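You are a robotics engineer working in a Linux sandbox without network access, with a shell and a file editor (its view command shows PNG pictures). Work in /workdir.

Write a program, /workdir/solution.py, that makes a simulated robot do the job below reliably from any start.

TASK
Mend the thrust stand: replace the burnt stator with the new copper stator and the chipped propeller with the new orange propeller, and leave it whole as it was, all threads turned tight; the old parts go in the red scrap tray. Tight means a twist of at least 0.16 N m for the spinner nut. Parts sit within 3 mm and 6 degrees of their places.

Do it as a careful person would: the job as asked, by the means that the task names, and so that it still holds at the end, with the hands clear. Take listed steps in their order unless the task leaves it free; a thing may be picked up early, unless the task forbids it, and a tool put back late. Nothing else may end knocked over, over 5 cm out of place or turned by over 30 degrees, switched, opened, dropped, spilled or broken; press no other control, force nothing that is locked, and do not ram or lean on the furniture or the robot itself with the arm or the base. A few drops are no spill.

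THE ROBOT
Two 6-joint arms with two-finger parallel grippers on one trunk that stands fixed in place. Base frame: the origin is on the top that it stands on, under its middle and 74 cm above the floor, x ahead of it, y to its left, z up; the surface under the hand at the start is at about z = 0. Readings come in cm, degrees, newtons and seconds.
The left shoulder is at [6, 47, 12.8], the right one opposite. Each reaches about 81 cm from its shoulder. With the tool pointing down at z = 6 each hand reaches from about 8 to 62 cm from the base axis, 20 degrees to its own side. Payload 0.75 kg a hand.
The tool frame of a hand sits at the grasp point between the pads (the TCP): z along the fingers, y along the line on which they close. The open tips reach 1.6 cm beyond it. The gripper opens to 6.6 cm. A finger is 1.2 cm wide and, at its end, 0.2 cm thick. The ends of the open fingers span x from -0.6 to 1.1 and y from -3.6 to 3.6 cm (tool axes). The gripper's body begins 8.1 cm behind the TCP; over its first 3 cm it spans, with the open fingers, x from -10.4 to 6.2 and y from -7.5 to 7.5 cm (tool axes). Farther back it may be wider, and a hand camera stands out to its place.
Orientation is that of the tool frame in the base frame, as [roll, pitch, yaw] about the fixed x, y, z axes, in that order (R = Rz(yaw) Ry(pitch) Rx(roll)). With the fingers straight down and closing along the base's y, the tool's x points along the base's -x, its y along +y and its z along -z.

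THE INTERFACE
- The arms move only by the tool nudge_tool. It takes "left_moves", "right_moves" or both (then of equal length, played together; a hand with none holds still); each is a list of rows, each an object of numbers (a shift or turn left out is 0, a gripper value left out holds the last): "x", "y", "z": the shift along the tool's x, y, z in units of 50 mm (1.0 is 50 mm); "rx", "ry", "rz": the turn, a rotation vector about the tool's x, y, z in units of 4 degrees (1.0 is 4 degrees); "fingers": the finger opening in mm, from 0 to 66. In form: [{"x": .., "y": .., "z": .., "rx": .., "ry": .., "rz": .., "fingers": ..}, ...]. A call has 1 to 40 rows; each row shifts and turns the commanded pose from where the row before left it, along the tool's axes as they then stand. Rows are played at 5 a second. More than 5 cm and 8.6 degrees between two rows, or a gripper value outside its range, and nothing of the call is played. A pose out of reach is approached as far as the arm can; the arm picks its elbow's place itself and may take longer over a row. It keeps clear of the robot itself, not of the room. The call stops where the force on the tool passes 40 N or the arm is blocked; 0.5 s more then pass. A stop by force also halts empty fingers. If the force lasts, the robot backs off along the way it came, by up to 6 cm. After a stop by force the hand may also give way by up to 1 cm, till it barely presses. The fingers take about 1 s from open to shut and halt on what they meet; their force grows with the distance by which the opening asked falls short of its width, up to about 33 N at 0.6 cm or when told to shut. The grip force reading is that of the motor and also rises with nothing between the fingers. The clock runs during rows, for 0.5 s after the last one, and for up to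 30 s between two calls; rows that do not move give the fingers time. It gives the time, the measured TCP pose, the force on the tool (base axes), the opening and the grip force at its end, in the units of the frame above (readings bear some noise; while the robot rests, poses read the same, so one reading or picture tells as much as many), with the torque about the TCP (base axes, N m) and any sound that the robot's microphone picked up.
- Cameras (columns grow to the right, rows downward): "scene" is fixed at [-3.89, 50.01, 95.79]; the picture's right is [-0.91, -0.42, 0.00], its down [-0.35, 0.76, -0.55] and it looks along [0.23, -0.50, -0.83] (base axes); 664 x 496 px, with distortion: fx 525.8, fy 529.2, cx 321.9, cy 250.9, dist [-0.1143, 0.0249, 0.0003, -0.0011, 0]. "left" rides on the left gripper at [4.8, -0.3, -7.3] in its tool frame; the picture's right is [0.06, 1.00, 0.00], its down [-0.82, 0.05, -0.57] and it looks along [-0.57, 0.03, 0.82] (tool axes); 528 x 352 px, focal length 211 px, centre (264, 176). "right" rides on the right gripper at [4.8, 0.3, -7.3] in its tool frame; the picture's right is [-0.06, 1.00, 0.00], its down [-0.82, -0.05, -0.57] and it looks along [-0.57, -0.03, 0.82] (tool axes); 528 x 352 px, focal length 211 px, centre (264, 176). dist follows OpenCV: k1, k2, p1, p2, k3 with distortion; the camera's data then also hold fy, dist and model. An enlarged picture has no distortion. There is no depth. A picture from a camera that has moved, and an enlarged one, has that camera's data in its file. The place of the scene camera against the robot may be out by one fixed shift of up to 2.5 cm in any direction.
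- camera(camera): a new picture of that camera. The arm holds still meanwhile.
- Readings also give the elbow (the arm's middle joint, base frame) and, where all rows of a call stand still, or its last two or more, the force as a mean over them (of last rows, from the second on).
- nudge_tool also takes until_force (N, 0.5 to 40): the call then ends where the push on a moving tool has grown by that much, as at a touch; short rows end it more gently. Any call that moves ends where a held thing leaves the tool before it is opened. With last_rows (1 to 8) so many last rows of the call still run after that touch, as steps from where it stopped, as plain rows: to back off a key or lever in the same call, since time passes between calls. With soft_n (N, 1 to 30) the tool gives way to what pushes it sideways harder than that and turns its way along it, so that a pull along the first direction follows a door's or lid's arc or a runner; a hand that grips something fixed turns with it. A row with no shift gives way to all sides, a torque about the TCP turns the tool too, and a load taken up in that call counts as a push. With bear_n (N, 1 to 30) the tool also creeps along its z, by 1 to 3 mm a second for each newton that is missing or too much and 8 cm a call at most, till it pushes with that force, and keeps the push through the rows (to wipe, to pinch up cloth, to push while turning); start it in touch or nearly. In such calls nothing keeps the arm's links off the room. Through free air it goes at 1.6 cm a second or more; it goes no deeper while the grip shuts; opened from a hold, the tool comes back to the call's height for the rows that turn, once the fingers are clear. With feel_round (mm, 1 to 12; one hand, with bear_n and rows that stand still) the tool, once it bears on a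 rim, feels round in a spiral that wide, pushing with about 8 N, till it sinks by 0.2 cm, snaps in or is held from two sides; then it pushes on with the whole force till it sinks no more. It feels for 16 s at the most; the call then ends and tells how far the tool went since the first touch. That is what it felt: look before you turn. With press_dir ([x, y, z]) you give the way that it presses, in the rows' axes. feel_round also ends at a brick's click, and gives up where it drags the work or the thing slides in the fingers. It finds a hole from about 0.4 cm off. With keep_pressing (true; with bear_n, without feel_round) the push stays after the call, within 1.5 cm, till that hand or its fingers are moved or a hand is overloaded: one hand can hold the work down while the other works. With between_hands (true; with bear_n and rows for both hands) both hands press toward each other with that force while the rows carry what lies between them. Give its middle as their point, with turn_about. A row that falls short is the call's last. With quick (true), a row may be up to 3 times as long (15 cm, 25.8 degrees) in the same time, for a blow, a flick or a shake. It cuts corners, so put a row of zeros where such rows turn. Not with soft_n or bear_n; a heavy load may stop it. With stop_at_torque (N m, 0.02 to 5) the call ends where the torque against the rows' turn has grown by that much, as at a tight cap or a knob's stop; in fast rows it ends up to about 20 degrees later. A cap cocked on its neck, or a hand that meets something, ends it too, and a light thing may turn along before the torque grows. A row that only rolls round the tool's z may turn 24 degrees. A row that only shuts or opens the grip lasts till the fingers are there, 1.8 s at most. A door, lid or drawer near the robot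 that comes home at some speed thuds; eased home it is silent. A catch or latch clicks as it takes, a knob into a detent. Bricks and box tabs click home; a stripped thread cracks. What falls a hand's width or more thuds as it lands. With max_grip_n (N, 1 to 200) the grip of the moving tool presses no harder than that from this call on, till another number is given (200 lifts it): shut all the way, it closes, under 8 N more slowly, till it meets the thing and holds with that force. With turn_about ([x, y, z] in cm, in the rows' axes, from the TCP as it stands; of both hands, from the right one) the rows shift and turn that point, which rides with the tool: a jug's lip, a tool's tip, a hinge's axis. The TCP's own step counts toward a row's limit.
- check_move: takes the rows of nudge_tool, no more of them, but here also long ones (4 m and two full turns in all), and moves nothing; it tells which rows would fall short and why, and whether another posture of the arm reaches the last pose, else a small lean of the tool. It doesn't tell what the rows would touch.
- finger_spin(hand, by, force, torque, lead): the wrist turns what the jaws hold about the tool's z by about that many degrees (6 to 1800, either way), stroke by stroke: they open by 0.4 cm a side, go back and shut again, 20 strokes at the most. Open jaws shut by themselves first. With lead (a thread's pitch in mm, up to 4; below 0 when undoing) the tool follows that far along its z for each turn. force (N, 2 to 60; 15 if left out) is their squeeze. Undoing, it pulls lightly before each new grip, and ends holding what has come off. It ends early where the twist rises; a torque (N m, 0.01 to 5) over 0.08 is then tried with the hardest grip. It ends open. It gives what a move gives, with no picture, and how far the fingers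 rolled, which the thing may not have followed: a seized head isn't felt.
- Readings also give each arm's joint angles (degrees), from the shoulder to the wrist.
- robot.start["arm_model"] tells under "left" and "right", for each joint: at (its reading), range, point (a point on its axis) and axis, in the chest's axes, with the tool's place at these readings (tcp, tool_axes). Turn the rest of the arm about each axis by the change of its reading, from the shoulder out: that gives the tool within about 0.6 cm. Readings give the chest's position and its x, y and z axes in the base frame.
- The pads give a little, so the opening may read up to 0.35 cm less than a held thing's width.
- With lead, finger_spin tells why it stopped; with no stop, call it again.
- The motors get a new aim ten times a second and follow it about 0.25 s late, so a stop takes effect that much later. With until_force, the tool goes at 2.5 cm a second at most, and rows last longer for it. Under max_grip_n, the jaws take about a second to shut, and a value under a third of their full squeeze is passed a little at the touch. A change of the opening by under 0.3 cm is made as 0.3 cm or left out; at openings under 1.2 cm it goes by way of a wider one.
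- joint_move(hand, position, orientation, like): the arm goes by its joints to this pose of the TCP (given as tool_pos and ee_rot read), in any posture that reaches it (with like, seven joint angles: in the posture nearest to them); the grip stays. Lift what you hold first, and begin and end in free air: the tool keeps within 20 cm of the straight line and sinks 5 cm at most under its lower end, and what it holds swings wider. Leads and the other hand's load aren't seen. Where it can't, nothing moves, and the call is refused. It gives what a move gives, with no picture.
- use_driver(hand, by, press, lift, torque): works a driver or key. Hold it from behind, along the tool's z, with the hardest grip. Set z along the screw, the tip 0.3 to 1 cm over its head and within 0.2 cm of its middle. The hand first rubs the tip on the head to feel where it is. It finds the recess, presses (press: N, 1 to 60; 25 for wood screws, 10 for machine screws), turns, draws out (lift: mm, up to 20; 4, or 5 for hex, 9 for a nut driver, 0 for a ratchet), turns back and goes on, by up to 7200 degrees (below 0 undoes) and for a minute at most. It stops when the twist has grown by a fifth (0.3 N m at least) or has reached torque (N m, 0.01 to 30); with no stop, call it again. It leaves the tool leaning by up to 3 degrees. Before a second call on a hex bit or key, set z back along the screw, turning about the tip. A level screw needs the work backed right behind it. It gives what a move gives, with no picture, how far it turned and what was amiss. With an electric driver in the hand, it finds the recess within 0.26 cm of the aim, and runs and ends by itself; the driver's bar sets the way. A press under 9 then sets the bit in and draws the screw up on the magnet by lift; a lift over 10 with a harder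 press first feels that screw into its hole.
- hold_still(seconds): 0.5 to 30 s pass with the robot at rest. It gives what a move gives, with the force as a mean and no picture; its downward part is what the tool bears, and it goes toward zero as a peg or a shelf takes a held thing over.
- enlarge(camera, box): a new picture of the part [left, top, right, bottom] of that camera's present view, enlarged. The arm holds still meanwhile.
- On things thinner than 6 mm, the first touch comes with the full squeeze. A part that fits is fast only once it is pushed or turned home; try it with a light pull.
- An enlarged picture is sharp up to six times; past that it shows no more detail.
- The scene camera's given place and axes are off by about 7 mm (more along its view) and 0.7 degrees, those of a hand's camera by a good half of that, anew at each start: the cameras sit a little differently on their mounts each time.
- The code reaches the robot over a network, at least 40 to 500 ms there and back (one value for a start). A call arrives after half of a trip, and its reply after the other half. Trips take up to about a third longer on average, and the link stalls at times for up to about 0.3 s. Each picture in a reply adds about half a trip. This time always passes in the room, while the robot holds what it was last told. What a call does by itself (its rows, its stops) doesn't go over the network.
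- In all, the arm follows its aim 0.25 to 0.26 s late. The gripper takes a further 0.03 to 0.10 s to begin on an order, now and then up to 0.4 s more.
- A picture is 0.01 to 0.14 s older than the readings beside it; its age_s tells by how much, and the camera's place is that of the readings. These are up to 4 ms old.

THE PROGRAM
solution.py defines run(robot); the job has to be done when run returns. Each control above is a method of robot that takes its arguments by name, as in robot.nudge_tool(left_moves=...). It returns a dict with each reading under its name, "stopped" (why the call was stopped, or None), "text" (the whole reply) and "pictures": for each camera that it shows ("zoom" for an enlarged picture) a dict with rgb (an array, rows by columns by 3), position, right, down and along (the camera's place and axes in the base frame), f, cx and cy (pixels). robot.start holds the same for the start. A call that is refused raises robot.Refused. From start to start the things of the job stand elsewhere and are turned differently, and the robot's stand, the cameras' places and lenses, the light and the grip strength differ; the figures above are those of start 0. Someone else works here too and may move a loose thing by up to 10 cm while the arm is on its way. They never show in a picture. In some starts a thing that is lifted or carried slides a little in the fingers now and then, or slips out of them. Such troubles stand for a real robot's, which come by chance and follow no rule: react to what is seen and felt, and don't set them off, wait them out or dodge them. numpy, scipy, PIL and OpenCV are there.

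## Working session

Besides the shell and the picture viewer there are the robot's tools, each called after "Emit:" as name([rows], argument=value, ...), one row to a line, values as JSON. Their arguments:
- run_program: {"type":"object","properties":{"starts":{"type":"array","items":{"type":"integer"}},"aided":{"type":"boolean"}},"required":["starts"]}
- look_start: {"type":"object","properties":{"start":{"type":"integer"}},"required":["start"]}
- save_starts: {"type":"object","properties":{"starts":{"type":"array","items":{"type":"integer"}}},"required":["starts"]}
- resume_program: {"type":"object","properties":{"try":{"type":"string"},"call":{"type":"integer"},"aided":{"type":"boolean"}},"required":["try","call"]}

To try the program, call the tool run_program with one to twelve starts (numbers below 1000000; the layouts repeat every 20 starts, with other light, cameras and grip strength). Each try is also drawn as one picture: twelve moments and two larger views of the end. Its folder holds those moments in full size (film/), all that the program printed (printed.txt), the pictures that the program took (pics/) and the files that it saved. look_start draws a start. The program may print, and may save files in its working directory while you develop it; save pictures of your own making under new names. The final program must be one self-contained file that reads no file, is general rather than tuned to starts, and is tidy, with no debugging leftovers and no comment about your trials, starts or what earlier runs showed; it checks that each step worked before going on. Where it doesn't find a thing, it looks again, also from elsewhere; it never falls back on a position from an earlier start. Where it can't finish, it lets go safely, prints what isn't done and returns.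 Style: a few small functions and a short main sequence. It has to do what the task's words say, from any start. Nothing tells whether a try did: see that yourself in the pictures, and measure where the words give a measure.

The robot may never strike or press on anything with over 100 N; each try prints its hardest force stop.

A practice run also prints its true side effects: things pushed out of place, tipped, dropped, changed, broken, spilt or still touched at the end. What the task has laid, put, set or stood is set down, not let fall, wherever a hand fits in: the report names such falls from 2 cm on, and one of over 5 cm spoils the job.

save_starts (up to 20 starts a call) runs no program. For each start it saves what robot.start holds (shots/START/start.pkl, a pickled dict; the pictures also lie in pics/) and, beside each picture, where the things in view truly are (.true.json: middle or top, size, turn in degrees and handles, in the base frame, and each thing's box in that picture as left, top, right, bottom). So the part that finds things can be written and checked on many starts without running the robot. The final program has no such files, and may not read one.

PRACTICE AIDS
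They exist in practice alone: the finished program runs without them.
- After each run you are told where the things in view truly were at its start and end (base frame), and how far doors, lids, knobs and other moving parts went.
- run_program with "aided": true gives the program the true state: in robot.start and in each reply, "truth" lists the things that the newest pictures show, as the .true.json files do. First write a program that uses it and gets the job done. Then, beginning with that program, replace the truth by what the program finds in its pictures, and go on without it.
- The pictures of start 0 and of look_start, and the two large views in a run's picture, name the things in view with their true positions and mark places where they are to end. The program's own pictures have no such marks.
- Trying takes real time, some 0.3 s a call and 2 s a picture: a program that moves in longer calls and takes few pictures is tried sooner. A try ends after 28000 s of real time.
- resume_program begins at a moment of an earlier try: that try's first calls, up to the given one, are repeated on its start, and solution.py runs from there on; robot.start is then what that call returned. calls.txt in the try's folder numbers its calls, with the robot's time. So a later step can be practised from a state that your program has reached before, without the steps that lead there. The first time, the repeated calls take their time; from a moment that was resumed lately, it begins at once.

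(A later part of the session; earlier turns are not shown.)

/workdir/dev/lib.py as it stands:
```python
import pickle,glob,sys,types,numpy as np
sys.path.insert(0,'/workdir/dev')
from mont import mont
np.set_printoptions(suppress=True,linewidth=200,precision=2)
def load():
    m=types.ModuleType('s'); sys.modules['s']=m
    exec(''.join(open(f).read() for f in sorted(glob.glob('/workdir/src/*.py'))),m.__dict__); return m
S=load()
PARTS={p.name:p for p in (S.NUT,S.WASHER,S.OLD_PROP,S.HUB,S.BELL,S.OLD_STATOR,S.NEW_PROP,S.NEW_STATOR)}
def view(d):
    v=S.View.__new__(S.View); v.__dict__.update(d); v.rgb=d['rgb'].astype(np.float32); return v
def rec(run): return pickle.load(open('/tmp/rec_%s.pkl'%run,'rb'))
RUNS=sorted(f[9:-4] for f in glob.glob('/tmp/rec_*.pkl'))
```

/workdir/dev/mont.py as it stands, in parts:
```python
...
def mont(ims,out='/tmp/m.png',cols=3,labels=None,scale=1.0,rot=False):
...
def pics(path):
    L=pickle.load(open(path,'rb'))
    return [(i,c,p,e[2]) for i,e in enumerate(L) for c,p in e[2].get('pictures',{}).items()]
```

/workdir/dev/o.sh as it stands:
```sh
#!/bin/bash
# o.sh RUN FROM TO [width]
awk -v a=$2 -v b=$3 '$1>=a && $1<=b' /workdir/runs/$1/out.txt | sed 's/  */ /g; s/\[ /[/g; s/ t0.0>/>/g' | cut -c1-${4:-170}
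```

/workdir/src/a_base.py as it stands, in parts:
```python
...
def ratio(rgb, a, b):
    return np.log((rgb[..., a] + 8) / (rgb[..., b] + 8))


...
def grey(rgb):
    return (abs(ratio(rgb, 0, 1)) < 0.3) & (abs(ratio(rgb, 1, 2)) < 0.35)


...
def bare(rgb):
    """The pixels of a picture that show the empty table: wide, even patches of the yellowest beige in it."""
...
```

Emit:
run_program(starts=[174,175,176,177,178,179,180,181,182,183,186,187], aided=true)

```text
start 174: the program ran to its end; ended at 1042 s after 644 calls; force stops 0; side effects: none; picture: runs/027_start174/film.png
truly, at the start (base frame, cm): new copper stator middle [25.3, -18.8, 1.2], turned 27.0 degrees; motor bell middle [30.0, -3.0, 8.5], turned -90.0 degrees; knurled drive hub middle [30.0, -3.0, 10.7], turned -90.0 degrees; new orange propeller middle [20.1, -41.0, 0.6], turned 73.0 degrees; red prop washer middle [30.0, -3.0, 12.8], turned -90.0 degrees; spinner nut middle [30.0, -3.0, 14.9], turned -90.0 degrees; burnt stator middle [30.0, -3.0, 7.8], turned -90.0 degrees; chipped propeller middle [30.0, -3.0, 11.9], turned -90.0 degrees; red scrap tray top [38.1, 28.8, 0.4], turned -86.0 degrees; red scrap tray middle [38.1, 28.8, 1.5], turned -86.0 degrees; thrust stand leaflet middle [59.0, -14.7, 13.3], turned -79.0 degrees
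truly, at the end (base frame, cm): new copper stator middle [30.0, -3.0, 7.8], turned 30.0 degrees; motor bell middle [30.0, -3.0, 8.5], turned -89.0 degrees; knurled drive hub middle [30.0, -3.0, 10.7], turned -91.0 degrees; new orange propeller middle [30.0, -3.0, 11.9], turned -91.0 degrees; red prop washer middle [30.0, -3.0, 12.8], turned -90.0 degrees; spinner nut middle [30.0, -3.0, 14.9], turned -81.0 degrees; burnt stator middle [40.6, 28.3, 1.6], turned 5.0 degrees; chipped propeller middle [35.1, 27.8, 1.0], turned -86.0 degrees; red scrap tray top [38.1, 28.8, 0.4], turned -86.0 degrees; red scrap tray middle [38.1, 28.8, 1.5], turned -86.0 degrees; thrust stand leaflet middle [59.0, -14.7, 13.3], turned -79.0 degrees
Trying again: emulated slip of the spinner nut at [25.90 -5.00 17.60]
Trying again: the new orange propeller has been moved
   [call 415 nudge_tool stopped: stopped in row 17 (right hand): the arm was blocked (upper arm on something outside); the commanded pose is now the measured one]
   [call 416 nudge_tool stopped: stopped in row 3 (right hand): the arm was blocked (upper arm on something outside); the commanded pose is now the measured one]
   [call 441 nudge_tool stopped: stopped in row 6 (right hand): the held thing left the tool; the commanded pose is now the measured one]
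Trying again: the new orange propeller has slipped from the fingers
   [call 446 nudge_tool stopped: stopped in row 13 (right hand): the arm was blocked (upper arm on something outside); the commanded pose is now the measured one]
   [call 447 nudge_tool stopped: stopped in row 3 (right hand): the arm was blocked (upper arm on something outside); the commanded pose is now the measured one]
   [call 632 nudge_tool stopped: stopped in row 36 (right hand): the torque grew by the amount asked; the commanded pose is now the measured one]
   [call 640 nudge_tool stopped: stopped in row 4 (right hand): the torque grew by the amount asked; the commanded pose is now the measured one]
The thrust stand is mended.

start 175: the program ran to its end; ended at 643 s after 373 calls; force stops 0; side effects: none; picture: runs/027_start175/film.png
truly, at the start (base frame, cm): new copper stator middle [18.5, -13.0, 1.2], turned 28.0 degrees; motor bell middle [30.0, -8.0, 8.5], turned -90.0 degrees; knurled drive hub middle [30.0, -8.0, 10.7], turned -90.0 degrees; new orange propeller middle [29.8, -41.6, 0.6], turned -5.0 degrees; red prop washer middle [30.0, -8.0, 12.8], turned -90.0 degrees; spinner nut middle [30.0, -8.0, 14.9], turned -90.0 degrees; burnt stator middle [30.0, -8.0, 7.8], turned -90.0 degrees; chipped propeller middle [30.0, -8.0, 11.9], turned -90.0 degrees; red scrap tray top [35.4, 20.8, 0.4], turned -68.0 degrees; red scrap tray middle [35.4, 20.8, 1.5], turned -68.0 degrees; thrust stand leaflet middle [62.6, -4.4, 13.3], turned -94.0 degrees
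truly, at the end (base frame, cm): new copper stator middle [18.5, -13.0, 1.2], turned 28.0 degrees; motor bell middle [30.0, -8.0, 8.5], turned -90.0 degrees; knurled drive hub middle [30.0, -8.0, 10.7], turned -90.0 degrees; new orange propeller middle [29.8, -41.6, 0.6], turned -5.0 degrees; red prop washer middle [30.0, -8.0, 12.8], turned -90.0 degrees; spinner nut middle [33.3, -24.2, 1.3], turned 86.0 degrees; chipped propeller middle [30.0, -8.0, 11.9], turned -90.0 degrees; red scrap tray top [35.4, 20.8, 0.4], turned -68.0 degrees; red scrap tray middle [35.4, 20.8, 1.5], turned -68.0 degrees
Trying again: emulated slip of the spinner nut at [ 31.60 -25.40   3.70]
Stopped: the spinner nut is not to be found
Not done: put aside the spinner nut; put aside the red prop washer; scrap the chipped propeller; put aside the knurled drive hub; put aside the motor bell; scrap the burnt stator; mount the new copper stator; mount the motor bell; mount the knurled drive hub; mount the new orange propeller; mount the red prop washer; mount the spinner nut

start 176: the program ran to its end; ended at 1058 s after 592 calls; force stops 0; side effects: none; picture: runs/027_start176/film.png
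truly, at the start (base frame, cm): new copper stator middle [14.2, -27.2, 1.2], turned 12.0 degrees; motor bell middle [30.0, -3.0, 8.5], turned -90.0 degrees; knurled drive hub middle [30.0, -3.0, 10.7], turned -90.0 degrees; new orange propeller middle [33.0, -26.1, 0.6], turned 3.0 degrees; red prop washer middle [30.0, -3.0, 12.8], turned -90.0 degrees; spinner nut middle [30.0, -3.0, 14.9], turned -90.0 degrees; burnt stator middle [30.0, -3.0, 7.8], turned -90.0 degrees; chipped propeller middle [30.0, -3.0, 11.9], turned -90.0 degrees; red scrap tray top [33.7, 26.5, 0.4], turned -115.0 degrees; red scrap tray middle [33.7, 26.5, 1.5], turned -115.0 degrees; thrust stand leaflet middle [64.3, -8.0, 13.3], turned -91.0 degrees
truly, at the end (base frame, cm): new copper stator middle [30.0, -3.0, 7.8], turned 0.0 degrees; motor bell middle [30.0, -3.1, 8.5], turned -89.0 degrees; knurled drive hub middle [30.0, -3.0, 10.7], turned -90.0 degrees; new orange propeller middle [30.0, -3.0, 11.9], turned 89.0 degrees; red prop washer middle [30.0, -3.0, 12.8], turned -91.0 degrees; spinner nut middle [30.0, -3.0, 14.9], turned -36.0 degrees; burnt stator middle [30.4, 26.2, 1.6], turned 41.0 degrees; chipped propeller middle [35.7, 24.3, 1.0], turned -115.0 degrees; red scrap tray top [33.7, 26.5, 0.4], turned -115.0 degrees; red scrap tray middle [33.7, 26.5, 1.5], turned -115.0 degrees
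Trying again: emulated slip of the burnt stator at [ 30.30  26.90   1.90]
Trying again: emulated slip of the new copper stator at [ 14.60 -26.30  13.30]
   [call 580 nudge_tool stopped: stopped in row 36 (right hand): the torque grew by the amount asked; the commanded pose is now the measured one]
   [call 588 nudge_tool stopped: stopped in row 3 (right hand): the torque grew by the amount asked; the commanded pose is now the measured one]
The thrust stand is mended.

start 177: the program ran to its end; ended at 1108 s after 648 calls; force stops 0; side effects: none; picture: runs/027_start177/film.png
truly, at the start (base frame, cm): new copper stator middle [51.2, -25.8, 1.2], turned 79.0 degrees; motor bell middle [35.0, -3.0, 8.5], turned -90.0 degrees; knurled drive hub middle [35.0, -3.0, 10.7], turned -90.0 degrees; new orange propeller middle [31.5, -18.2, 0.6], turned 157.0 degrees; red prop washer middle [35.0, -3.0, 12.8], turned -90.0 degrees; spinner nut middle [35.0, -3.0, 14.9], turned -90.0 degrees; burnt stator middle [35.0, -3.0, 7.8], turned -90.0 degrees; chipped propeller middle [35.0, -3.0, 11.9], turned -90.0 degrees; red scrap tray top [34.9, 30.6, 0.4], turned -120.0 degrees; red scrap tray middle [34.9, 30.6, 1.5], turned -120.0 degrees; thrust stand leaflet middle [63.2, 2.9, 13.3], turned -94.0 degrees
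truly, at the end (base frame, cm): new copper stator middle [35.0, -3.1, 7.8], turned 90.0 degrees; motor bell middle [35.0, -3.0, 8.5], turned -125.0 degrees; knurled drive hub middle [35.0, -3.0, 10.7], turned -117.0 degrees; new orange propeller middle [35.0, -3.1, 11.9], turned -91.0 degrees; red prop washer middle [34.9, -3.0, 12.8], turned -112.0 degrees; spinner nut middle [35.0, -3.0, 14.9], turned 60.0 degrees; burnt stator middle [31.6, 30.3, 1.6], turned 29.0 degrees; chipped propeller middle [36.4, 27.6, 1.0], turned -120.0 degrees; red scrap tray top [34.9, 30.7, 0.4], turned -120.0 degrees; red scrap tray middle [34.9, 30.7, 1.5], turned -120.0 degrees
Trying again: emulated slip of the burnt stator at [ 31.90  30.40   1.80]
Trying again: the burnt stator has been moved
Trying again: emulated slip of the new orange propeller at [32.70 -7.80 18.50]
   [call 637 nudge_tool stopped: stopped in row 35 (right hand): the torque grew by the amount asked; the commanded pose is now the measured one]
   [call 644 nudge_tool stopped: stopped in row 3 (right hand): the torque grew by the amount asked; the commanded pose is now the measured one]
The thrust stand is mended.

start 178: the program ran to its end; ended at 710 s after 472 calls; force stops 0; side effects: none; picture: runs/027_start178/film.png
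truly, at the start (base frame, cm): new copper stator middle [9.8, -28.3, 1.2], turned 59.0 degrees; motor bell middle [30.0, -8.0, 8.5], turned -90.0 degrees; knurled drive hub middle [30.0, -8.0, 10.7], turned -90.0 degrees; new orange propeller middle [38.0, -24.4, 0.6], turned -133.0 degrees; red prop washer middle [30.0, -8.0, 12.8], turned -90.0 degrees; spinner nut middle [30.0, -8.0, 14.9], turned -90.0 degrees; burnt stator middle [30.0, -8.0, 7.8], turned -90.0 degrees; chipped propeller middle [30.0, -8.0, 11.9], turned -90.0 degrees; red scrap tray top [31.2, 28.0, 0.4], turned -79.0 degrees; red scrap tray middle [31.2, 28.0, 1.5], turned -79.0 degrees; thrust stand leaflet middle [64.1, -15.1, 13.3], turned -97.0 degrees
truly, at the end (base frame, cm): new copper stator middle [9.8, -28.3, 1.2], turned 59.0 degrees; motor bell middle [30.0, -8.0, 8.5], turned -90.0 degrees; knurled drive hub middle [43.9, -17.7, 0.6], turned -9.0 degrees; new orange propeller middle [38.0, -24.5, 0.6], turned -151.0 degrees; red prop washer middle [16.4, -19.6, 0.4], turned -91.0 degrees; spinner nut middle [16.0, -11.1, 1.7], turned 18.0 degrees; burnt stator middle [30.0, -8.0, 7.8], turned -90.0 degrees; chipped propeller middle [27.9, 27.4, 1.0], turned -79.0 degrees; red scrap tray top [31.2, 28.0, 0.4], turned -79.0 degrees; red scrap tray middle [31.2, 28.0, 1.5], turned -79.0 degrees; thrust stand leaflet middle [64.1, -15.1, 13.3], turned -97.0 degrees
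Trying again: emulated slip of the knurled drive hub at [28.60 -9.50 18.10]
Stopped: the knurled drive hub is not to be found
Not done: put aside the knurled drive hub; put aside the motor bell; scrap the burnt stator; mount the new copper stator; mount the motor bell; mount the knurled drive hub; mount the new orange propeller; mount the red prop washer; mount the spinner nut

start 179: the program ran to its end; ended at 1089 s after 604 calls; force stops 0; side effects: none; picture: runs/027_start179/film.png
truly, at the start (base frame, cm): new copper stator middle [26.2, -23.3, 1.2], turned -33.0 degrees; motor bell middle [35.0, -3.0, 8.5], turned -90.0 degrees; knurled drive hub middle [35.0, -3.0, 10.7], turned -90.0 degrees; new orange propeller middle [23.8, -33.8, 0.6], turned -156.0 degrees; red prop washer middle [35.0, -3.0, 12.8], turned -90.0 degrees; spinner nut middle [35.0, -3.0, 14.9], turned -90.0 degrees; burnt stator middle [35.0, -3.0, 7.8], turned -90.0 degrees; chipped propeller middle [35.0, -3.0, 11.9], turned -90.0 degrees; red scrap tray top [33.5, 24.9, 0.4], turned -80.0 degrees; red scrap tray middle [33.5, 24.9, 1.5], turned -80.0 degrees; thrust stand leaflet middle [65.7, -0.4, 13.3], turned -88.0 degrees
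truly, at the end (base frame, cm): new copper stator middle [35.0, -3.0, 7.8], turned -31.0 degrees; motor bell middle [35.1, -3.0, 8.5], turned -90.0 degrees; knurled drive hub middle [35.0, -3.0, 10.7], turned -93.0 degrees; new orange propeller middle [35.0, -3.0, 11.9], turned 88.0 degrees; red prop washer middle [35.0, -3.1, 12.8], turned 87.0 degrees; spinner nut middle [35.0, -3.0, 14.9], turned 49.0 degrees; burnt stator middle [35.6, 25.0, 1.6], turned 9.0 degrees; chipped propeller middle [30.3, 23.6, 1.0], turned -78.0 degrees; red scrap tray top [33.5, 24.9, 0.4], turned -80.0 degrees; red scrap tray middle [33.5, 24.9, 1.5], turned -80.0 degrees
Trying again: emulated slip of the red prop washer at [ 21.40 -11.00   1.50]
   [call 290 nudge_tool stopped: stopped in row 17 (right hand): the held thing left the tool; the commanded pose is now the measured one]
Trying again: the motor bell has slipped from the fingers
   [call 594 nudge_tool stopped: stopped in row 17 (right hand): the torque grew by the amount asked; the commanded pose is now the measured one]
   [call 600 nudge_tool stopped: stopped in row 3 (right hand): the torque grew by the amount asked; the commanded pose is now the measured one]
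The thrust stand is mended.

start 180: the program ran to its end; ended at 1293 s after 635 calls; force stops 0; side effects: none; picture: runs/027_start180/film.png
truly, at the start (base frame, cm): new copper stator middle [15.0, -18.6, 1.2], turned 33.0 degrees; motor bell middle [30.0, -8.0, 8.5], turned -90.0 degrees; knurled drive hub middle [30.0, -8.0, 10.7], turned -90.0 degrees; new orange propeller middle [32.9, -29.7, 0.6], turned -126.0 degrees; red prop washer middle [30.0, -8.0, 12.8], turned -90.0 degrees; spinner nut middle [30.0, -8.0, 14.9], turned -90.0 degrees; burnt stator middle [30.0, -8.0, 7.8], turned -90.0 degrees; chipped propeller middle [30.0, -8.0, 11.9], turned -90.0 degrees; red scrap tray top [38.4, 26.3, 0.4], turned -89.0 degrees; red scrap tray middle [38.4, 26.3, 1.5], turned -89.0 degrees; thrust stand leaflet middle [60.5, -1.8, 13.3], turned -87.0 degrees
truly, at the end (base frame, cm): new copper stator middle [30.0, -8.0, 7.8], turned 30.0 degrees; motor bell middle [30.0, -8.0, 8.5], turned -90.0 degrees; knurled drive hub middle [30.0, -8.0, 10.7], turned -90.0 degrees; new orange propeller middle [30.0, -8.0, 11.9], turned 90.0 degrees; red prop washer middle [30.0, -8.0, 12.8], turned 146.0 degrees; spinner nut middle [30.0, -8.0, 14.9], turned 56.0 degrees; burnt stator middle [40.7, 25.9, 1.6], turned 0.0 degrees; chipped propeller middle [34.9, 25.7, 1.0], turned -113.0 degrees; red scrap tray top [38.3, 26.3, 0.4], turned -89.0 degrees; red scrap tray middle [38.3, 26.3, 1.5], turned -89.0 degrees
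Trying again: emulated slip of the new copper stator at [31.40 -7.90 14.80]
Trying again: emulated slip of the red prop washer at [ 25.60 -22.90  18.10]
   [call 623 nudge_tool stopped: stopped in row 17 (right hand): the torque grew by the amount asked; the commanded pose is now the measured one]
   [call 631 nudge_tool stopped: stopped in row 3 (right hand): the torque grew by the amount asked; the commanded pose is now the measured one]
The thrust stand is mended.

start 181: the program ran to its end; ended at 1122 s after 657 calls; force stops 0; side effects: none; picture: runs/027_start181/film.png
truly, at the start (base frame, cm): new copper stator middle [41.4, -34.5, 1.2], turned -23.0 degrees; motor bell middle [35.0, -3.0, 8.5], turned -90.0 degrees; knurled drive hub middle [35.0, -3.0, 10.7], turned -90.0 degrees; new orange propeller middle [16.7, -20.3, 0.6], turned -155.0 degrees; red prop washer middle [35.0, -3.0, 12.8], turned -90.0 degrees; spinner nut middle [35.0, -3.0, 14.9], turned -90.0 degrees; burnt stator middle [35.0, -3.0, 7.8], turned -90.0 degrees; chipped propeller middle [35.0, -3.0, 11.9], turned -90.0 degrees; red scrap tray top [30.3, 27.8, 0.4], turned -89.0 degrees; red scrap tray middle [30.3, 27.8, 1.5], turned -89.0 degrees
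truly, at the end (base frame, cm): new copper stator middle [35.0, -3.0, 7.8], turned 30.0 degrees; motor bell middle [35.0, -3.0, 8.5], turned -90.0 degrees; knurled drive hub middle [35.0, -3.1, 10.7], turned -81.0 degrees; new orange propeller middle [35.0, -3.0, 11.9], turned -76.0 degrees; red prop washer middle [36.5, -12.0, 2.3], turned -79.0 degrees; spinner nut middle [21.1, -2.8, 1.7], turned 20.0 degrees; burnt stator middle [28.0, 27.8, 1.6], turned 0.0 degrees; chipped propeller middle [33.5, 27.7, 1.0], turned -90.0 degrees; red scrap tray top [30.3, 27.8, 0.4], turned -89.0 degrees; red scrap tray middle [30.3, 27.8, 1.5], turned -89.0 degrees
Trying again: the red prop washer has been moved
Trying again: emulated slip of the red prop washer at [ 33.60 -10.30  18.00]
Stopped: the red prop washer is not to be found
Not done: mount the red prop washer; mount the spinner nut

start 182: the program ran to its end; ended at 1117 s after 655 calls; force stops 0; side effects: none; picture: runs/027_start182/film.png
truly, at the start (base frame, cm): new copper stator middle [24.6, -16.5, 1.2], turned -163.0 degrees; motor bell middle [25.0, 2.0, 8.5], turned -90.0 degrees; knurled drive hub middle [25.0, 2.0, 10.7], turned -90.0 degrees; new orange propeller middle [27.2, -30.2, 0.6], turned 174.0 degrees; red prop washer middle [25.0, 2.0, 12.8], turned -90.0 degrees; spinner nut middle [25.0, 2.0, 14.9], turned -90.0 degrees; burnt stator middle [25.0, 2.0, 7.8], turned -90.0 degrees; chipped propeller middle [25.0, 2.0, 11.9], turned -90.0 degrees; red scrap tray top [30.5, 29.5, 0.4], turned -91.0 degrees; thrust stand leaflet middle [54.7, -8.5, 13.3], turned -88.0 degrees; red scrap tray middle [30.5, 29.5, 1.5], turned -91.0 degrees
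truly, at the end (base frame, cm): new copper stator middle [25.0, 2.0, 7.8], turned -150.0 degrees; motor bell middle [25.1, 2.0, 8.5], turned -91.0 degrees; knurled drive hub middle [25.0, 2.0, 10.7], turned -97.0 degrees; new orange propeller middle [25.0, 2.1, 11.9], turned -94.0 degrees; red prop washer middle [25.0, 2.0, 12.8], turned -90.0 degrees; spinner nut middle [25.0, 2.0, 14.9], turned -167.0 degrees; burnt stator middle [32.9, 29.4, 1.6], turned 0.0 degrees; chipped propeller middle [27.5, 29.5, 1.0], turned -90.0 degrees; red scrap tray top [30.5, 29.5, 0.4], turned -91.0 degrees; red scrap tray middle [30.5, 29.5, 1.5], turned -91.0 degrees; thrust stand leaflet middle [54.7, -8.5, 13.3], turned -88.0 degrees
Trying again: the knurled drive hub has been moved
Trying again: emulated slip of the knurled drive hub at [ 16.80  15.20  18.30]
   [call 643 nudge_tool stopped: stopped in row 31 (left hand): the torque grew by the amount asked; the commanded pose is now the measured one]
   [call 651 nudge_tool stopped: stopped in row 3 (left hand): the torque grew by the amount asked; the commanded pose is now the measured one]
The thrust stand is mended.

start 183: the program ran to its end; ended at 820 s after 482 calls; force stops 0; side effects: ts bell is still touched; picture: runs/027_start183/film.png
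truly, at the start (base frame, cm): new copper stator middle [25.1, -29.8, 1.2], turned 38.0 degrees; motor bell middle [30.0, 2.0, 8.5], turned -90.0 degrees; knurled drive hub middle [30.0, 2.0, 10.7], turned -90.0 degrees; new orange propeller middle [31.2, -11.7, 0.6], turned -170.0 degrees; red prop washer middle [30.0, 2.0, 12.8], turned -90.0 degrees; spinner nut middle [30.0, 2.0, 14.9], turned -90.0 degrees; burnt stator middle [30.0, 2.0, 7.8], turned -90.0 degrees; chipped propeller middle [30.0, 2.0, 11.9], turned -90.0 degrees; red scrap tray top [45.2, 29.6, 0.4], turned -110.0 degrees; thrust stand leaflet middle [58.0, -13.1, 13.3], turned -84.0 degrees; red scrap tray middle [45.2, 29.6, 1.5], turned -110.0 degrees
truly, at the end (base frame, cm): new copper stator middle [25.1, -29.8, 1.2], turned 38.0 degrees; motor bell middle [2.3, 5.8, 18.5], turned 85.0 degrees; knurled drive hub middle [16.6, 18.6, 0.6], turned -90.0 degrees; new orange propeller middle [31.2, -11.7, 0.6], turned -170.0 degrees; red prop washer middle [25.1, 20.5, 0.4], turned -90.0 degrees; spinner nut middle [7.4, 13.4, 1.7], turned -68.0 degrees; burnt stator middle [30.0, 2.0, 7.8], turned -90.0 degrees; chipped propeller middle [41.7, 30.2, 1.0], turned -102.0 degrees; red scrap tray top [45.2, 29.6, 0.4], turned -110.0 degrees; red scrap tray middle [45.2, 29.6, 1.5], turned -110.0 degrees
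Trying again: emulated slip of the chipped propeller at [ 42.10  30.00   1.70]
   [call 294 nudge_tool stopped: stopped in row 8 (left hand): the held thing left the tool; the commanded pose is now the measured one]
Trying again: the motor bell has slipped from the fingers
   [call 328 nudge_tool stopped: stopped in row 8 (left hand): the held thing left the tool; the commanded pose is now the measured one]
Trying again: the motor bell has slipped from the fingers
Trying again: the right hand cannot reach its goal
Trying again: the right hand cannot reach its goal
Trying again: the right hand cannot reach its goal
Trying again: the right hand cannot reach its goal
Trying again: the right hand cannot reach its goal
Trying again: the right hand cannot reach its goal
Trying again: the right hand cannot reach its goal
Stopped: the motor bell cannot be brought to its place
Not done: put aside the motor bell; scrap the burnt stator; mount the new copper stator; mount the motor bell; mount the knurled drive hub; mount the new orange propeller; mount the red prop washer; mount the spinner nut
The hands could not be taken away: the right hand cannot reach its goal

start 186: the program ran to its end; ended at 1267 s after 615 calls; force stops 0; side effects: none; picture: runs/027_start186/film.png
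truly, at the start (base frame, cm): new copper stator middle [48.3, -30.6, 1.2], turned 60.0 degrees; motor bell middle [30.0, 2.0, 8.5], turned -90.0 degrees; knurled drive hub middle [30.0, 2.0, 10.7], turned -90.0 degrees; new orange propeller middle [41.8, -8.7, 0.6], turned 69.0 degrees; red prop washer middle [30.0, 2.0, 12.8], turned -90.0 degrees; spinner nut middle [30.0, 2.0, 14.9], turned -90.0 degrees; burnt stator middle [30.0, 2.0, 7.8], turned -90.0 degrees; chipped propeller middle [30.0, 2.0, 11.9], turned -90.0 degrees; red scrap tray top [31.5, 33.9, 0.4], turned -110.0 degrees; red scrap tray middle [31.5, 33.9, 1.5], turned -110.0 degrees; thrust stand leaflet middle [62.6, -2.8, 13.3], turned -91.0 degrees
truly, at the end (base frame, cm): new copper stator middle [30.0, 2.0, 7.8], turned 60.0 degrees; motor bell middle [30.0, 2.0, 8.5], turned -89.0 degrees; knurled drive hub middle [30.0, 2.0, 10.7], turned -89.0 degrees; new orange propeller middle [30.0, 2.0, 11.9], turned 89.0 degrees; red prop washer middle [30.0, 2.1, 12.8], turned -90.0 degrees; spinner nut middle [30.0, 2.0, 14.9], turned 152.0 degrees; burnt stator middle [28.8, 34.8, 1.6], turned -22.0 degrees; chipped propeller middle [34.1, 32.8, 1.0], turned -111.0 degrees; red scrap tray top [31.5, 33.9, 0.4], turned -110.0 degrees; red scrap tray middle [31.5, 33.9, 1.5], turned -110.0 degrees
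Trying again: emulated slip of the new copper stator at [ 51.10 -29.80  13.30]
   [call 605 nudge_tool stopped: stopped in row 38 (left hand): the torque grew by the amount asked; the commanded pose is now the measured one]
   [call 611 nudge_tool stopped: stopped in row 3 (left hand): the torque grew by the amount asked; the commanded pose is now the measured one]
The thrust stand is mended.

start 187: the program ran to its end; ended at 1225 s after 643 calls; force stops 0; side effects: none; picture: runs/027_start187/film.png
truly, at the start (base frame, cm): new copper stator middle [14.3, -24.5, 1.2], turned 68.0 degrees; motor bell middle [35.0, -8.0, 8.5], turned -90.0 degrees; knurled drive hub middle [35.0, -8.0, 10.7], turned -90.0 degrees; new orange propeller middle [44.9, -20.8, 0.6], turned 80.0 degrees; red prop washer middle [35.0, -8.0, 12.8], turned -90.0 degrees; spinner nut middle [35.0, -8.0, 14.9], turned -90.0 degrees; burnt stator middle [35.0, -8.0, 7.8], turned -90.0 degrees; chipped propeller middle [35.0, -8.0, 11.9], turned -90.0 degrees; red scrap tray top [35.3, 26.2, 0.4], turned -89.0 degrees; red scrap tray middle [35.3, 26.2, 1.5], turned -89.0 degrees
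truly, at the end (base frame, cm): new copper stator middle [35.0, -8.1, 7.8], turned 60.0 degrees; motor bell middle [34.9, -8.1, 8.5], turned -89.0 degrees; knurled drive hub middle [35.0, -8.0, 10.7], turned -67.0 degrees; new orange propeller middle [34.9, -8.0, 11.9], turned 89.0 degrees; red prop washer middle [34.9, -8.0, 12.8], turned -15.0 degrees; spinner nut middle [35.0, -8.0, 14.9], turned 43.0 degrees; burnt stator middle [32.4, 26.2, 1.6], turned -2.0 degrees; chipped propeller middle [38.0, 25.8, 1.0], turned -92.0 degrees; red scrap tray top [35.3, 26.2, 0.4], turned -89.0 degrees; red scrap tray middle [35.3, 26.2, 1.5], turned -89.0 degrees
Trying again: emulated slip of the knurled drive hub at [ 35.20 -25.80   3.70]
Trying again: emulated slip of the red prop washer at [ 22.70 -13.00   3.50]
   [call 630 nudge_tool stopped: stopped in row 37 (right hand): the torque grew by the amount asked; the commanded pose is now the measured one]
   [call 639 nudge_tool stopped: stopped in row 3 (right hand): the torque grew by the amount asked; the commanded pose is now the measured one]
The thrust stand is mended.
```

```bash
cd /workdir; dev/o.sh 027_start183 280 482 210 | head -70
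```

```text
 289 settle <[30.49 2.13 10.05] 29.8> -> None miss [0.05 -0.02 0.15] tilt 0.8 F [0.2, -0.6, 1.8]
 290 shut_on motor bell -> None at <[30.31 2.03 8.52] 29.6 t0.7> gap 5.15 F [-0.9, 1.5, 3.9] M 0.04
 292 inspect motor bell <[30.31 2.04 14.10] -0.2 t1.2> 0.700 0.900 1.500 -> <[30.34 1.98 14.07] -0.9 t1.3> score 0.71 truth [30.10 1.90 14.15] yaw -90.0 tilt 1
 292 > set_down free_spot t=
 292 free_spot motor bell -> <[8.50 17.50 0.00] 0.0> 
 294 ! set_down Lost('the motor bell has slipped from the fingers')
 294 > find_again motor bell t=493.0
 305 > find motor bell (view, view, view) t=
 305 sightings motor bell (view, view, view) <[18.74 10.75 0.00] 0.0> -> (<[5.50 8.50 0.00] 0.0>, <[64.00 -4.50 0.00] 0.0>) 
 310 inspect motor bell <[5.50 8.50 0.00] 0.0> 1.600 -> <[5.54 8.61 0.05] 7.3> score 0.58 truth [5.20 8.50 0.05] yaw -140.0 tilt 180
 311 overturned -> True truth {'name': 'motor bell', 'centre': [5.2, 8.5, 1.7], 'size': [5.2, 5.2, 3.3], 'yaw': -140.0, 'tilt': 180, 'foot_top_z': [0.0, 3.3]}
 311 > turn_over t=
 311 free_spot motor bell -> <[8.50 17.50 0.00] 0.0> 
 311 plan motor bell <[8.50 17.50 0.00] 0.0> (left, right) -> (left, <[0.40 0.69 3.25] 60.0 t20.0>) 
 319 inspect motor bell <[5.54 8.61 0.05] 7.3> 1.200 -> <[5.49 8.58 -0.09] 12.3> score 0.58 truth [5.20 8.50 0.05] yaw -140.0 tilt 180
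 321 inspect motor bell <[5.49 8.58 -0.09] 12.3> 0.500 -> <[5.47 8.59 -0.09] 14.0> score 0.54 truth [5.20 8.50 0.05] yaw -140.0 tilt 180
 324 settle <[5.69 9.36 3.16] 74.0 t20.0> -> None miss [0.03 -0.07 0.13] tilt 0.7 F [1.2, -4.0, -2.5]
 325 shut_on motor bell -> None at <[5.42 8.63 1.83] 74.2 t20.4> gap 5.11 F [0.2, -1.3, 1.0] M -0.02
 327 inspect motor bell <[5.30 8.93 1.74] 14.1 t0.9> 0.700 0.900 1.500 -> <[5.30 8.79 1.80] 12.4 t1.0> score 0.48 truth [5.10 8.70 1.85] yaw -140.0 tilt 180
 328 ! turn_over Lost('the motor bell has slipped from the fingers')
 328 > find_again motor bell t=550.2
 345 > find motor bell (view, view, view) t=
 345 sightings motor bell (view, view, view) <[5.48 8.85 0.00] 0.0> -> (<[-4.00 12.00 0.00] 0.0>) 
 351 inspect motor bell <[-4.00 12.00 0.00] 0.0> 1.600 -> <[-3.96 11.89 -0.00] -21.5> score 0.58 truth [-4.30 11.80 0.05] yaw -149.0 tilt 180
 352 overturned -> True truth {'name': 'motor bell', 'centre': [-4.3, 11.8, 1.7], 'size': [5.2, 5.2, 3.3], 'yaw': -149.0, 'tilt': 180, 'foot_top_z': [0.0, 3.3]}
 352 > turn_over t=
 352 free_spot motor bell -> <[8.50 17.50 0.00] 0.0> 
 352 plan motor bell <[8.50 17.50 0.00] 0.0> (left, right) -> (left, <[-0.46 0.27 3.28] 150.0 t10.0>) 
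 358 inspect motor bell <[-3.96 11.89 -0.00] -21.5> 1.200 -> <[-4.04 11.84 -0.09] -49.8> score 0.58 truth [-4.30 11.80 0.05] yaw -149.0 tilt 180
 362 inspect motor bell <[-4.04 11.84 -0.09] -49.8> 0.500 -> <[-4.04 11.85 -0.10] -27.7> score 0.56 truth [-4.30 11.80 0.05] yaw -149.0 tilt 180
 363 settle <[-4.33 12.30 3.18] 122.3 t10.0> -> None miss [0.06 0.03 -0.06] tilt 0.3 F [1.7, 5.7, -0.2]
 364 shut_on motor bell -> None at <[-4.01 11.82 1.53] 122.6 t10.0> gap 5.14 F [2.3, 5.3, -0.6] M 0.0
 366 inspect motor bell <[-4.13 11.86 1.77] -27.5 t0.7> 0.700 0.900 1.500 -> <[-4.09 11.88 1.86] -38.6 t0.2> score 0.49 truth [-4.40 11.80 1.95] yaw -149.0 tilt 179
 376 inspect motor bell <[38.22 3.21 41.77] -179.7 t89.9> 2.500 -> <[38.06 2.99 42.00] -179.0 t89.5> score 0.59 truth [37.80 1.50 40.55] yaw -179.0 tilt 90
 378 inspect motor bell <[38.06 2.99 42.00] -179.0 t89.5> 1.200 -> <[38.03 3.08 42.07] 1.0 t90.0> score 0.66 truth [37.70 1.50 40.55] yaw -179.0 tilt 90
 380 inspect motor bell <[38.03 3.08 42.07] 1.0 t90.0> 0.600 -> <[38.00 3.10 42.13] 1.2 t89.4> score 0.70 truth [37.70 1.50 40.55] yaw -179.0 tilt 90
 382 shut_on motor bell -> None at <[38.08 1.54 42.33] 178.4 t89.5> gap 5.14 F [-4.9, -4.3, -0.8] M -0.09
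 385 > set_down free_spot t=653.3
 385 free_spot motor bell -> <[17.00 -0.50 0.00] 0.0> 
 388 still_free <[17.00 -0.50 0.00] 0.0> -> True 
 391 inspect motor bell <[16.83 -0.23 4.28] -0.1 t0.1> 0.700 0.900 1.500 -> <[16.79 -0.19 4.25] 24.8 t0.6> score 0.73 truth [16.60 -0.30 4.25] yaw 115.0 tilt 1
 402 settle <[16.94 -1.00 3.30] -95.9 t0.4> 0.200 0.500 -> None miss [0.02 0.07 -0.05] tilt 4.4 F [0.9, 2.4, 6.8]
 405 inspect motor bell <[17.00 -0.50 0.00] 0.0> 1.200 -> <[17.02 -0.46 0.01] 4.9> score 0.75 truth [16.80 -0.60 0.05] yaw 95.0 tilt 0
 405 set_down -> True 
 405 > find_again motor bell t=
 417 > find motor bell (view, view, view) t=
 417 sightings motor bell (view, view, view) <[16.97 -1.11 0.00] 0.0> -> (<[17.00 0.00 0.00] 0.0>, <[66.50 1.00 0.00] 0.0>) 
 422 inspect motor bell <[17.00 0.00 0.00] 0.0> 1.600 -> <[17.08 -0.54 0.07] 4.4> score 0.79 truth [16.80 -0.60 0.05] yaw 95.0 tilt 0
 423 overturned -> False truth {'name': 'motor bell', 'centre': [16.8, -0.6, 1.7], 'size': [5.2, 5.2, 3.3], 'yaw': 95.0, 'tilt': 0, 'foot_top_z': [0.0, 3.3]}
 423 free_spot motor bell -> <[17.00 -0.50 0.00] 0.0> 
 423 plan motor bell <[17.00 -0.50 0.00] 0.0> (left, right) -> (right, <[0.12 -0.22 3.25] -60.0>) 
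 428 inspect motor bell <[17.08 -0.54 0.07] 4.4> 1.200 -> <[17.01 -0.48 0.01] 4.7> score 0.76 truth [16.80 -0.60 0.05] yaw 95.0 tilt 0
 430 inspect motor bell <[17.01 -0.48 0.01] 4.7> 0.500 -> <[16.98 -0.47 -0.01] 4.8> score 0.77 truth [16.80 -0.60 0.05] yaw 95.0 tilt 0
 435 settle <[17.12 -0.67 3.24] -55.2> -> None miss [-0.04 0.00 -0.15] tilt 0.4 F [-0.5, -1.2, -2.6]
 436 shut_on motor bell -> None at <[16.95 -0.44 1.49] -54.8 t0.2> gap 5.14 F [1.2, 4.1, 0.0] M 0.02
 438 inspect motor bell <[17.03 -0.42 2.06] 4.8 t0.2> 0.700 0.900 1.500 -> <[17.00 -0.44 2.04] 4.6 t0.3> score 0.74 truth [16.80 -0.50 2.05] yaw 95.0 tilt 0
 438 > set_down free_spot t=
 438 free_spot motor bell -> <[17.00 -0.50 0.00] 0.0> 
 441 still_free <[17.00 -0.50 0.00] 0.0> -> False 
 441 free_spot motor bell -> <[9.50 15.00 0.00] 0.0> 
 447 still_free <[9.50 15.00 0.00] 0.0> -> False 
 447 free_spot motor bell -> <[14.00 -10.50 0.00] 0.0> 
 455 still_free <[14.00 -10.50 0.00] -60.0> -> False 
 455 free_spot motor bell -> <[2.00 17.00 0.00] 0.0> 
 461 ! set_down Stuck('the right hand cannot reach its goal')
 461 > set_down free_spot t=805.2
 461 free_spot motor bell -> <[2.00 17.00 0.00] 0.0> 
 463 still_free <[2.00 17.00 0.00] 0.0> -> True 
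 464 ! set_down Stuck('the right hand cannot reach its goal')
 464 > set_down free_spot t=807.6
```

```bash
cd /workdir; dev/o.sh 027_start174 395 470 210 | head -50
```

```text
 395 inspect knurled drive hub <[30.60 -5.35 14.81] -0.4 t0.4> 0.700 0.900 1.500 -> <[30.61 -5.34 14.74] -0.4 t0.6> score 0.65 truth [31.30 -5.00 14.90] yaw -91.0 tilt 1
 396 sight_shaft -> True score 0.65 d [-0.20 -0.07 0.00]
 399 settle <[29.50 -3.39 16.30] -0.5 t1.1> 0.250 0.060 -> None miss [0.00 0.04 -0.06] tilt 0.2 F [0.5, 2.6, 2.6]
 400 enter <[29.54 -3.32 10.10] -0.4> 14.200 (0, 0, 0) -> True depth [0.02 0.03 -1.17] F 0.1
 402 run_down <[29.54 -3.32 10.10] -0.4> -> True [-0.01 0.09 -0.02]
 405 inspect knurled drive hub <[29.33 -3.40 10.10] -0.4> 0.500 0.500 -> <[29.40 -3.33 10.13] -0.4> score 0.44 truth [30.00 -3.00 10.10] yaw -91.0 tilt 0
 405 confirm_on_shaft knurled drive hub -> True 
 405 slide_on -> True 
 405 > mount new orange propeller t=
 405 plan new orange propeller <[29.54 -3.32 11.30] 89.6> (left, right) -> (right, <[1.04 0.00 1.92] -0.0 t30.0>) 
 410 inspect new orange propeller <[19.09 -41.55 -1.15] 73.7> 1.200 -> None score 0.05 truth [16.30 -36.40 0.05] yaw 72.0 tilt 0
 410 > find_again new orange propeller t=
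 424 > find new orange propeller (view, view, view) t=
 424 sightings new orange propeller (view, view, view) <[18.90 -41.71 0.00] 0.0> -> (<[15.50 -37.50 0.00] 72.0>) 
 428 inspect new orange propeller <[15.50 -37.50 0.00] 72.0> 1.600 -> <[15.50 -36.95 -0.98] 73.0> score 0.63 truth [16.30 -36.40 0.05] yaw 72.0 tilt 0
 428 plan new orange propeller <[29.54 -3.32 11.30] 89.6> (left, right) -> (right, <[1.04 0.00 1.92] -0.0 t30.0>) 
 433 inspect new orange propeller <[15.50 -36.95 -0.98] 73.0> 1.200 -> <[15.44 -36.78 -0.57] 73.8> score 0.63 truth [16.30 -36.40 0.05] yaw 72.0 tilt 0
 436 inspect new orange propeller <[15.44 -36.78 -0.57] 73.8> 0.500 -> <[15.39 -36.75 -0.56] 74.1> score 0.57 truth [16.30 -36.40 0.05] yaw 72.0 tilt 0
 437 settle <[15.67 -35.75 1.37] 74.1 t30.0> -> None miss [-0.01 0.00 -0.08] tilt 0.3 F [1.1, 1.6, 4.1]
 438 shut_on new orange propeller -> None at <[15.36 -36.79 -0.03] 74.2 t30.2> gap 1.89 F [-0.9, 0.6, 4.1] M 0.02
 440 inspect new orange propeller <[15.33 -36.84 1.47] 74.3 t0.3> 0.700 0.900 1.500 -> <[15.30 -36.74 1.57] 74.3 t3.4> score 0.61 truth [16.20 -36.50 2.05] yaw 73.0 tilt 0
 440 > slide_on seat t=
 441 ! slide_on Lost('the new orange propeller has slipped from the fingers')
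 441 > find_again new orange propeller t=709.9
 455 > find new orange propeller (view, view, view) t=
 455 sightings new orange propeller (view, view, view) <[15.33 -36.88 0.00] 0.0> -> (<[16.50 -35.50 0.00] -62.0>) 
 459 inspect new orange propeller <[16.50 -35.50 0.00] -62.0> 1.600 -> <[16.31 -35.48 -1.06] -60.9> score 0.68 truth [17.00 -34.90 0.05] yaw 119.0 tilt 180
 459 plan new orange propeller <[29.54 -3.32 11.30] 89.6> (left, right) -> (right, <[-0.80 0.00 2.00] 180.0 t20.0>) 
 464 inspect new orange propeller <[16.31 -35.48 -1.06] -60.9> 1.200 -> <[16.10 -35.37 -0.60] -60.5> score 0.60 truth [17.00 -34.90 0.05] yaw 119.0 tilt 180
 467 inspect new orange propeller <[16.10 -35.37 -0.60] -60.5> 0.500 -> <[16.06 -35.32 -0.57] -60.6> score 0.61 truth [17.00 -34.90 0.05] yaw 119.0 tilt 180
```

```bash
cd /workdir; ls runs/027_start183/pics | awk -F_ '$1>=438 && $1<=464' | tr '\n' ' '; cat dev/mont.py; sed -n '437,464p' runs/027_start183/calls.txt | cut -c1-150; ls runs/027_start174/pics | awk -F_ '$1>=410 && $1<=470' | tr '\n' ' '; ls runs/027_start174/film
```

```text
452_zoom.json 452_zoom.png 458_right.json 458_right.png 461_right.json 461_right.png 464_right.json 464_right.png import sys,pickle,numpy as np
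from PIL import Image, ImageDraw
def mont(ims,out='/tmp/m.png',cols=3,labels=None,scale=1.0,rot=False):
    ims=[Image.fromarray(np.ascontiguousarray(i[::-1,::-1] if rot else i)) if isinstance(i,np.ndarray) else i for i in ims]
    w,h=int(max(i.width for i in ims)*scale),int(max(i.height for i in ims)*scale)
    M=Image.new('RGB',(w*min(cols,len(ims)),h*((len(ims)+cols-1)//cols)))
    for n,i in enumerate(ims):
        i=i.resize((int(i.width*scale),int(i.height*scale)),Image.LANCZOS) if scale!=1 else i.copy()
        if labels: ImageDraw.Draw(i).text((4,4),str(labels[n]),fill=(255,255,0))
        M.paste(i,((n%cols)*w,(n//cols)*h))
    M.save(out)
def pics(path):
    L=pickle.load(open(path,'rb'))
    return [(i,c,p,e[2]) for i,e in enumerate(L) for c,p in e[2].get('pictures',{}).items()]
437 743.5 s nudge_tool
438 743.7 s enlarge
439 746.2 s nudge_tool
440 747.2 s nudge_tool
441 747.3 s camera
442 750.0 s nudge_tool
443 751.2 s nudge_tool
444 753.3 s nudge_tool
445 756.1 s nudge_tool
446 758.5 s nudge_tool
447 758.6 s camera
448 759.8 s nudge_tool
449 762.1 s nudge_tool
450 764.7 s nudge_tool
451 766.8 s nudge_tool
452 775.9 s nudge_tool
453 780.9 s nudge_tool
454 782.2 s nudge_tool
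455 782.3 s camera
456 783.9 s nudge_tool
457 793.0 s nudge_tool
458 798.2 s nudge_tool
459 800.3 s nudge_tool
460 803.0 s nudge_tool
461 805.2 s nudge_tool
462 806.1 s nudge_tool
463 806.2 s camera
464 807.6 s nudge_tool
411_zoom.json 411_zoom.png 412_zoom.json 412_zoom.png 425_zoom.json 425_zoom.png 430_zoom.json 430_zoom.png 432_zoom.json 432_zoom.png 436_zoom.json 436_zoom.png 440_zoom.json 440_zoom.png 441_zoom.json 441_zoom.png 451_zoom.json 451_zoom.png 456_zoom.json 456_zoom.png 463_right.json 463_right.png 468_right.json 468_right.png 00_0s.png
01_38s.png
02_79s.png
03_127s.png
04_185s.png
05_271s.png
06_338s.png
07_466s.png
08_642s.png
09_791s.png
10_922s.png
11_1042s.png
```

```bash
cd /workdir; cat dev/wrap.py | head -40; cat > /tmp/t2.py <<'EOF'
import sys; sys.path.insert(0,'/workdir/dev')
from lib import *
from mont import pics
P=[p for p in pics('runs/027_start183/log.pkl') if p[0] in (388,441,447,455,463)]
ims=[]
for i,c,p,r in P:
    rgb=p['rgb']; t=S.bare(rgb.astype(np.float32)); o=rgb.copy(); o[t]=o[t]*[0.6,1,0.6]; ims.append(o)
mont(ims,'/tmp/m.png',3,[p[0] for p in P],0.9)
EOF
python3 /tmp/t2.py
```

```text
# ---- dev wrapper ----
import pickle as _pickle, time as _time, traceback as _tb, sys as _sys, zlib as _zlib
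np.set_printoptions(suppress=True, linewidth=220, precision=2, floatmode='fixed', sign=' ')
class _Log:
    def __init__(s, robot, past=()):
        s._r = robot; s.Refused = robot.Refused; s.past = list(past); s.start = past[0][2] if past else robot.start
        s.log = [('start', {}, s.start)]; s.truth = {}; s.note(s.start)
    def note(s, r):
        for t in r.get('truth') or []:
            if 'centre' in t: s.truth[t['name']] = t
    def __getattr__(s, name):
        def call(**k):
            r = s.past[len(s.log)][2] if len(s.log) < len(s.past) else getattr(s._r, name)(**k)
            s.log.append((name, k, r)); s.note(r)
            if r.get('stopped'): print('   [call %d %s stopped: %s]' % (len(s.log) - 1, name, r['stopped']))
            if 'sound' in r: print('   [call %d sound: %s]' % (len(s.log) - 1, r['sound']))
            return r
        return call
_run = run
def run(robot):
    past = ()
    if globals().get('RESUME'): past = _pickle.load(open('/workdir/runs/%s/log.pkl' % RESUME[0], 'rb'))[:RESUME[1] + 1]
    L = _Log(robot, past); globals()['LOG'] = L
    try: _run(L)
    except Exception: _tb.print_exc(file=_sys.stdout)
    finally: _pickle.dump(L.log, open('log.pkl', 'wb'))
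```

View /tmp/m.png

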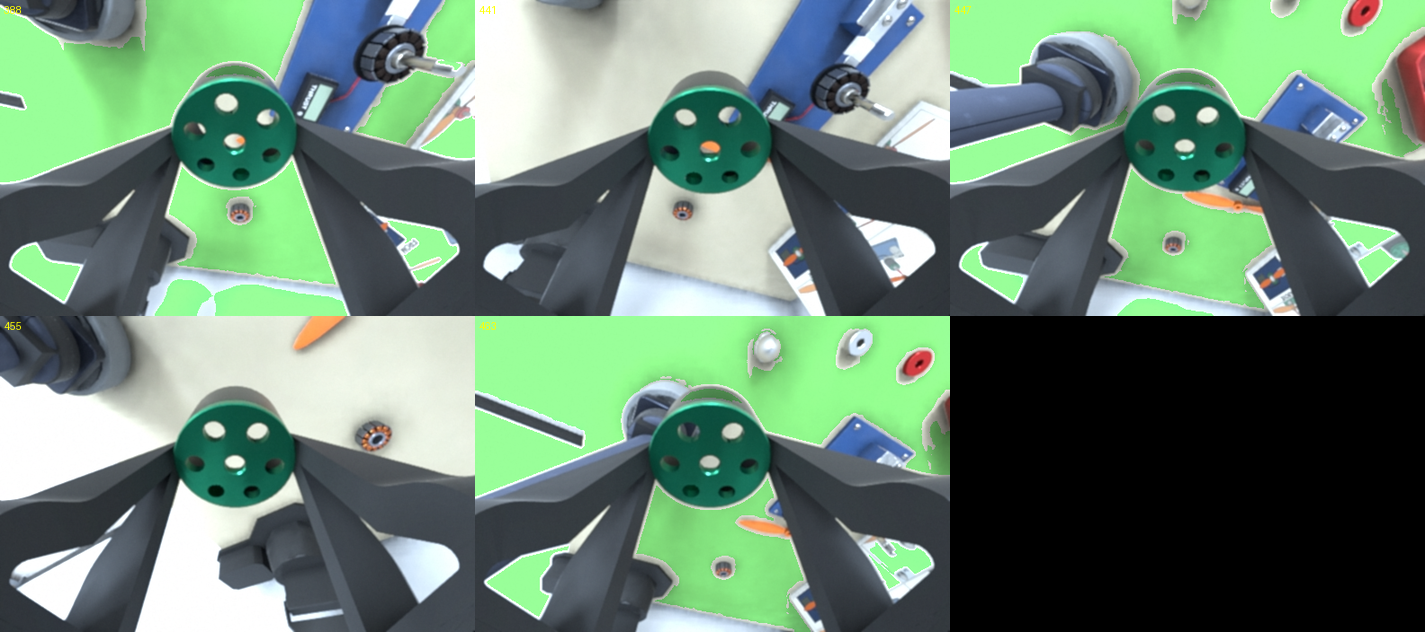

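```bash
cd /workdir; cat > /tmp/t2.py <<'EOF'
import sys; sys.path.insert(0,'/workdir/dev')
from lib import *
from mont import pics
import cv2,glob
def stats(rgb):
    rgb=rgb.astype(np.float32)
    smooth = cv2.GaussianBlur(np.log(rgb + 12), (0, 0), 1.0)
    even = np.hypot(*np.gradient(smooth, axis=(0, 1))).max(-1) < 0.025
    tint, light = cv2.blur(np.dstack([S.ratio(rgb, 0, 1), S.ratio(rgb, 1, 2)]), (5, 5)), rgb.max(-1)
    b = even & S.grey(rgb) & (light > 80)
    return b.sum(),(b&(tint.sum(-1)>0.05)).sum(),np.percentile(tint[b].sum(-1),[10,50,80,95]),np.median(light[b]),S.bare(rgb).sum()
for i,c,p,r in pics('runs/027_start183/log.pkl'):
    if c!='zoom' and c!='scene' and i>0 and (i<60 or i>380): print(i,c,*stats(p['rgb']))
print()
for f in sorted(glob.glob('runs/02[4-7]*/log.pkl')):
    v=[stats(p['rgb']) for i,c,p,r in pics(f) if c in('left','right') and i>0]
    low=sorted(v,key=lambda s:s[2][2])[0]
    if low[2][2]<0.085 or min(s[4] for s in v)<8000: print(f[5:17],len(v),low, sorted(s[4] for s in v)[:3])
EOF
python3 /tmp/t2.py | sed 's/np.[a-z0-9]*//g'
```

```text
6 left 89898 39920 [-0.11  0.04  0.08  0.1 ] 174.0 47837
8 left 88761 47828 [-0.11  0.05  0.08  0.1 ] 166.0 54464
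10 left 92993 59794 [-0.11  0.07  0.09  0.1 ] 161.0 63647
12 left 87359 65167 [-0.1   0.08  0.09  0.1 ] 154.0 65222
14 left 95201 58292 [-0.13  0.07  0.08  0.1 ] 163.0 60833
16 left 102410 44477 [-0.12 -0.08  0.08  0.09] 180.0 45825
24 right 128031 1060 [-0.17 -0.    0.03  0.04] 249.0 98369
30 right 110995 1368 [-0.18 -0.    0.04  0.04] 231.0 78100
32 right 109913 1112 [-0.17  0.    0.03  0.04] 223.0 81794
34 right 102732 1439 [-0.17  0.02  0.03  0.04] 216.0 78131
36 right 112259 1226 [-0.18  0.    0.03  0.04] 235.0 78691
38 right 122143 1567 [-0.18  0.    0.03  0.04] 237.0 92445
388 right 90342 1140 [-0.16  0.01  0.04  0.05] 245.0 72046
411 right 107015 1918 [-0.11  0.    0.03  0.05] 247.0 93387
414 right 86844 497 [-0.02  0.    0.03  0.04] 254.0 0
417 right 103366 1075 [-0.09  0.01  0.04  0.04] 226.0 91783
441 right 93298 911 [-0.16  0.03  0.04  0.04] 225.0 0
447 right 90328 1847 [-0.18  0.01  0.03  0.04] 241.0 67799
455 right 109306 321 [-0.18  0.    0.03  0.04] 239.0 0
463 right 100231 1592 [-0.15  0.01  0.03  0.04] 252.0 84097
466 right 98801 1526 [-0.17  0.02  0.03  0.04] 244.0 79871
469 right 101137 1488 [-0.17  0.    0.03  0.04] 254.0 82696
472 right 99925 1559 [-0.17  0.01  0.03  0.04] 251.0 81461
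475 right 103095 1529 [-0.17  0.    0.03  0.04] 255.0 84215
478 right 97835 1473 [-0.16  0.02  0.03  0.04] 239.0 78753
481 right 99753 1396 [-0.17  0.01  0.03  0.04] 249.0 81343

025_start168 18 ((50841), (35770), array([-0.09,  0.07,  0.08,  0.09]), (149.0), (39460)) [(30571), (39316), (39460)]
027_start183 40 ((103095), (1529), array([-0.17,  0.  ,  0.03,  0.04]), (255.0), (84215)) [(0), (0), (0)]
```

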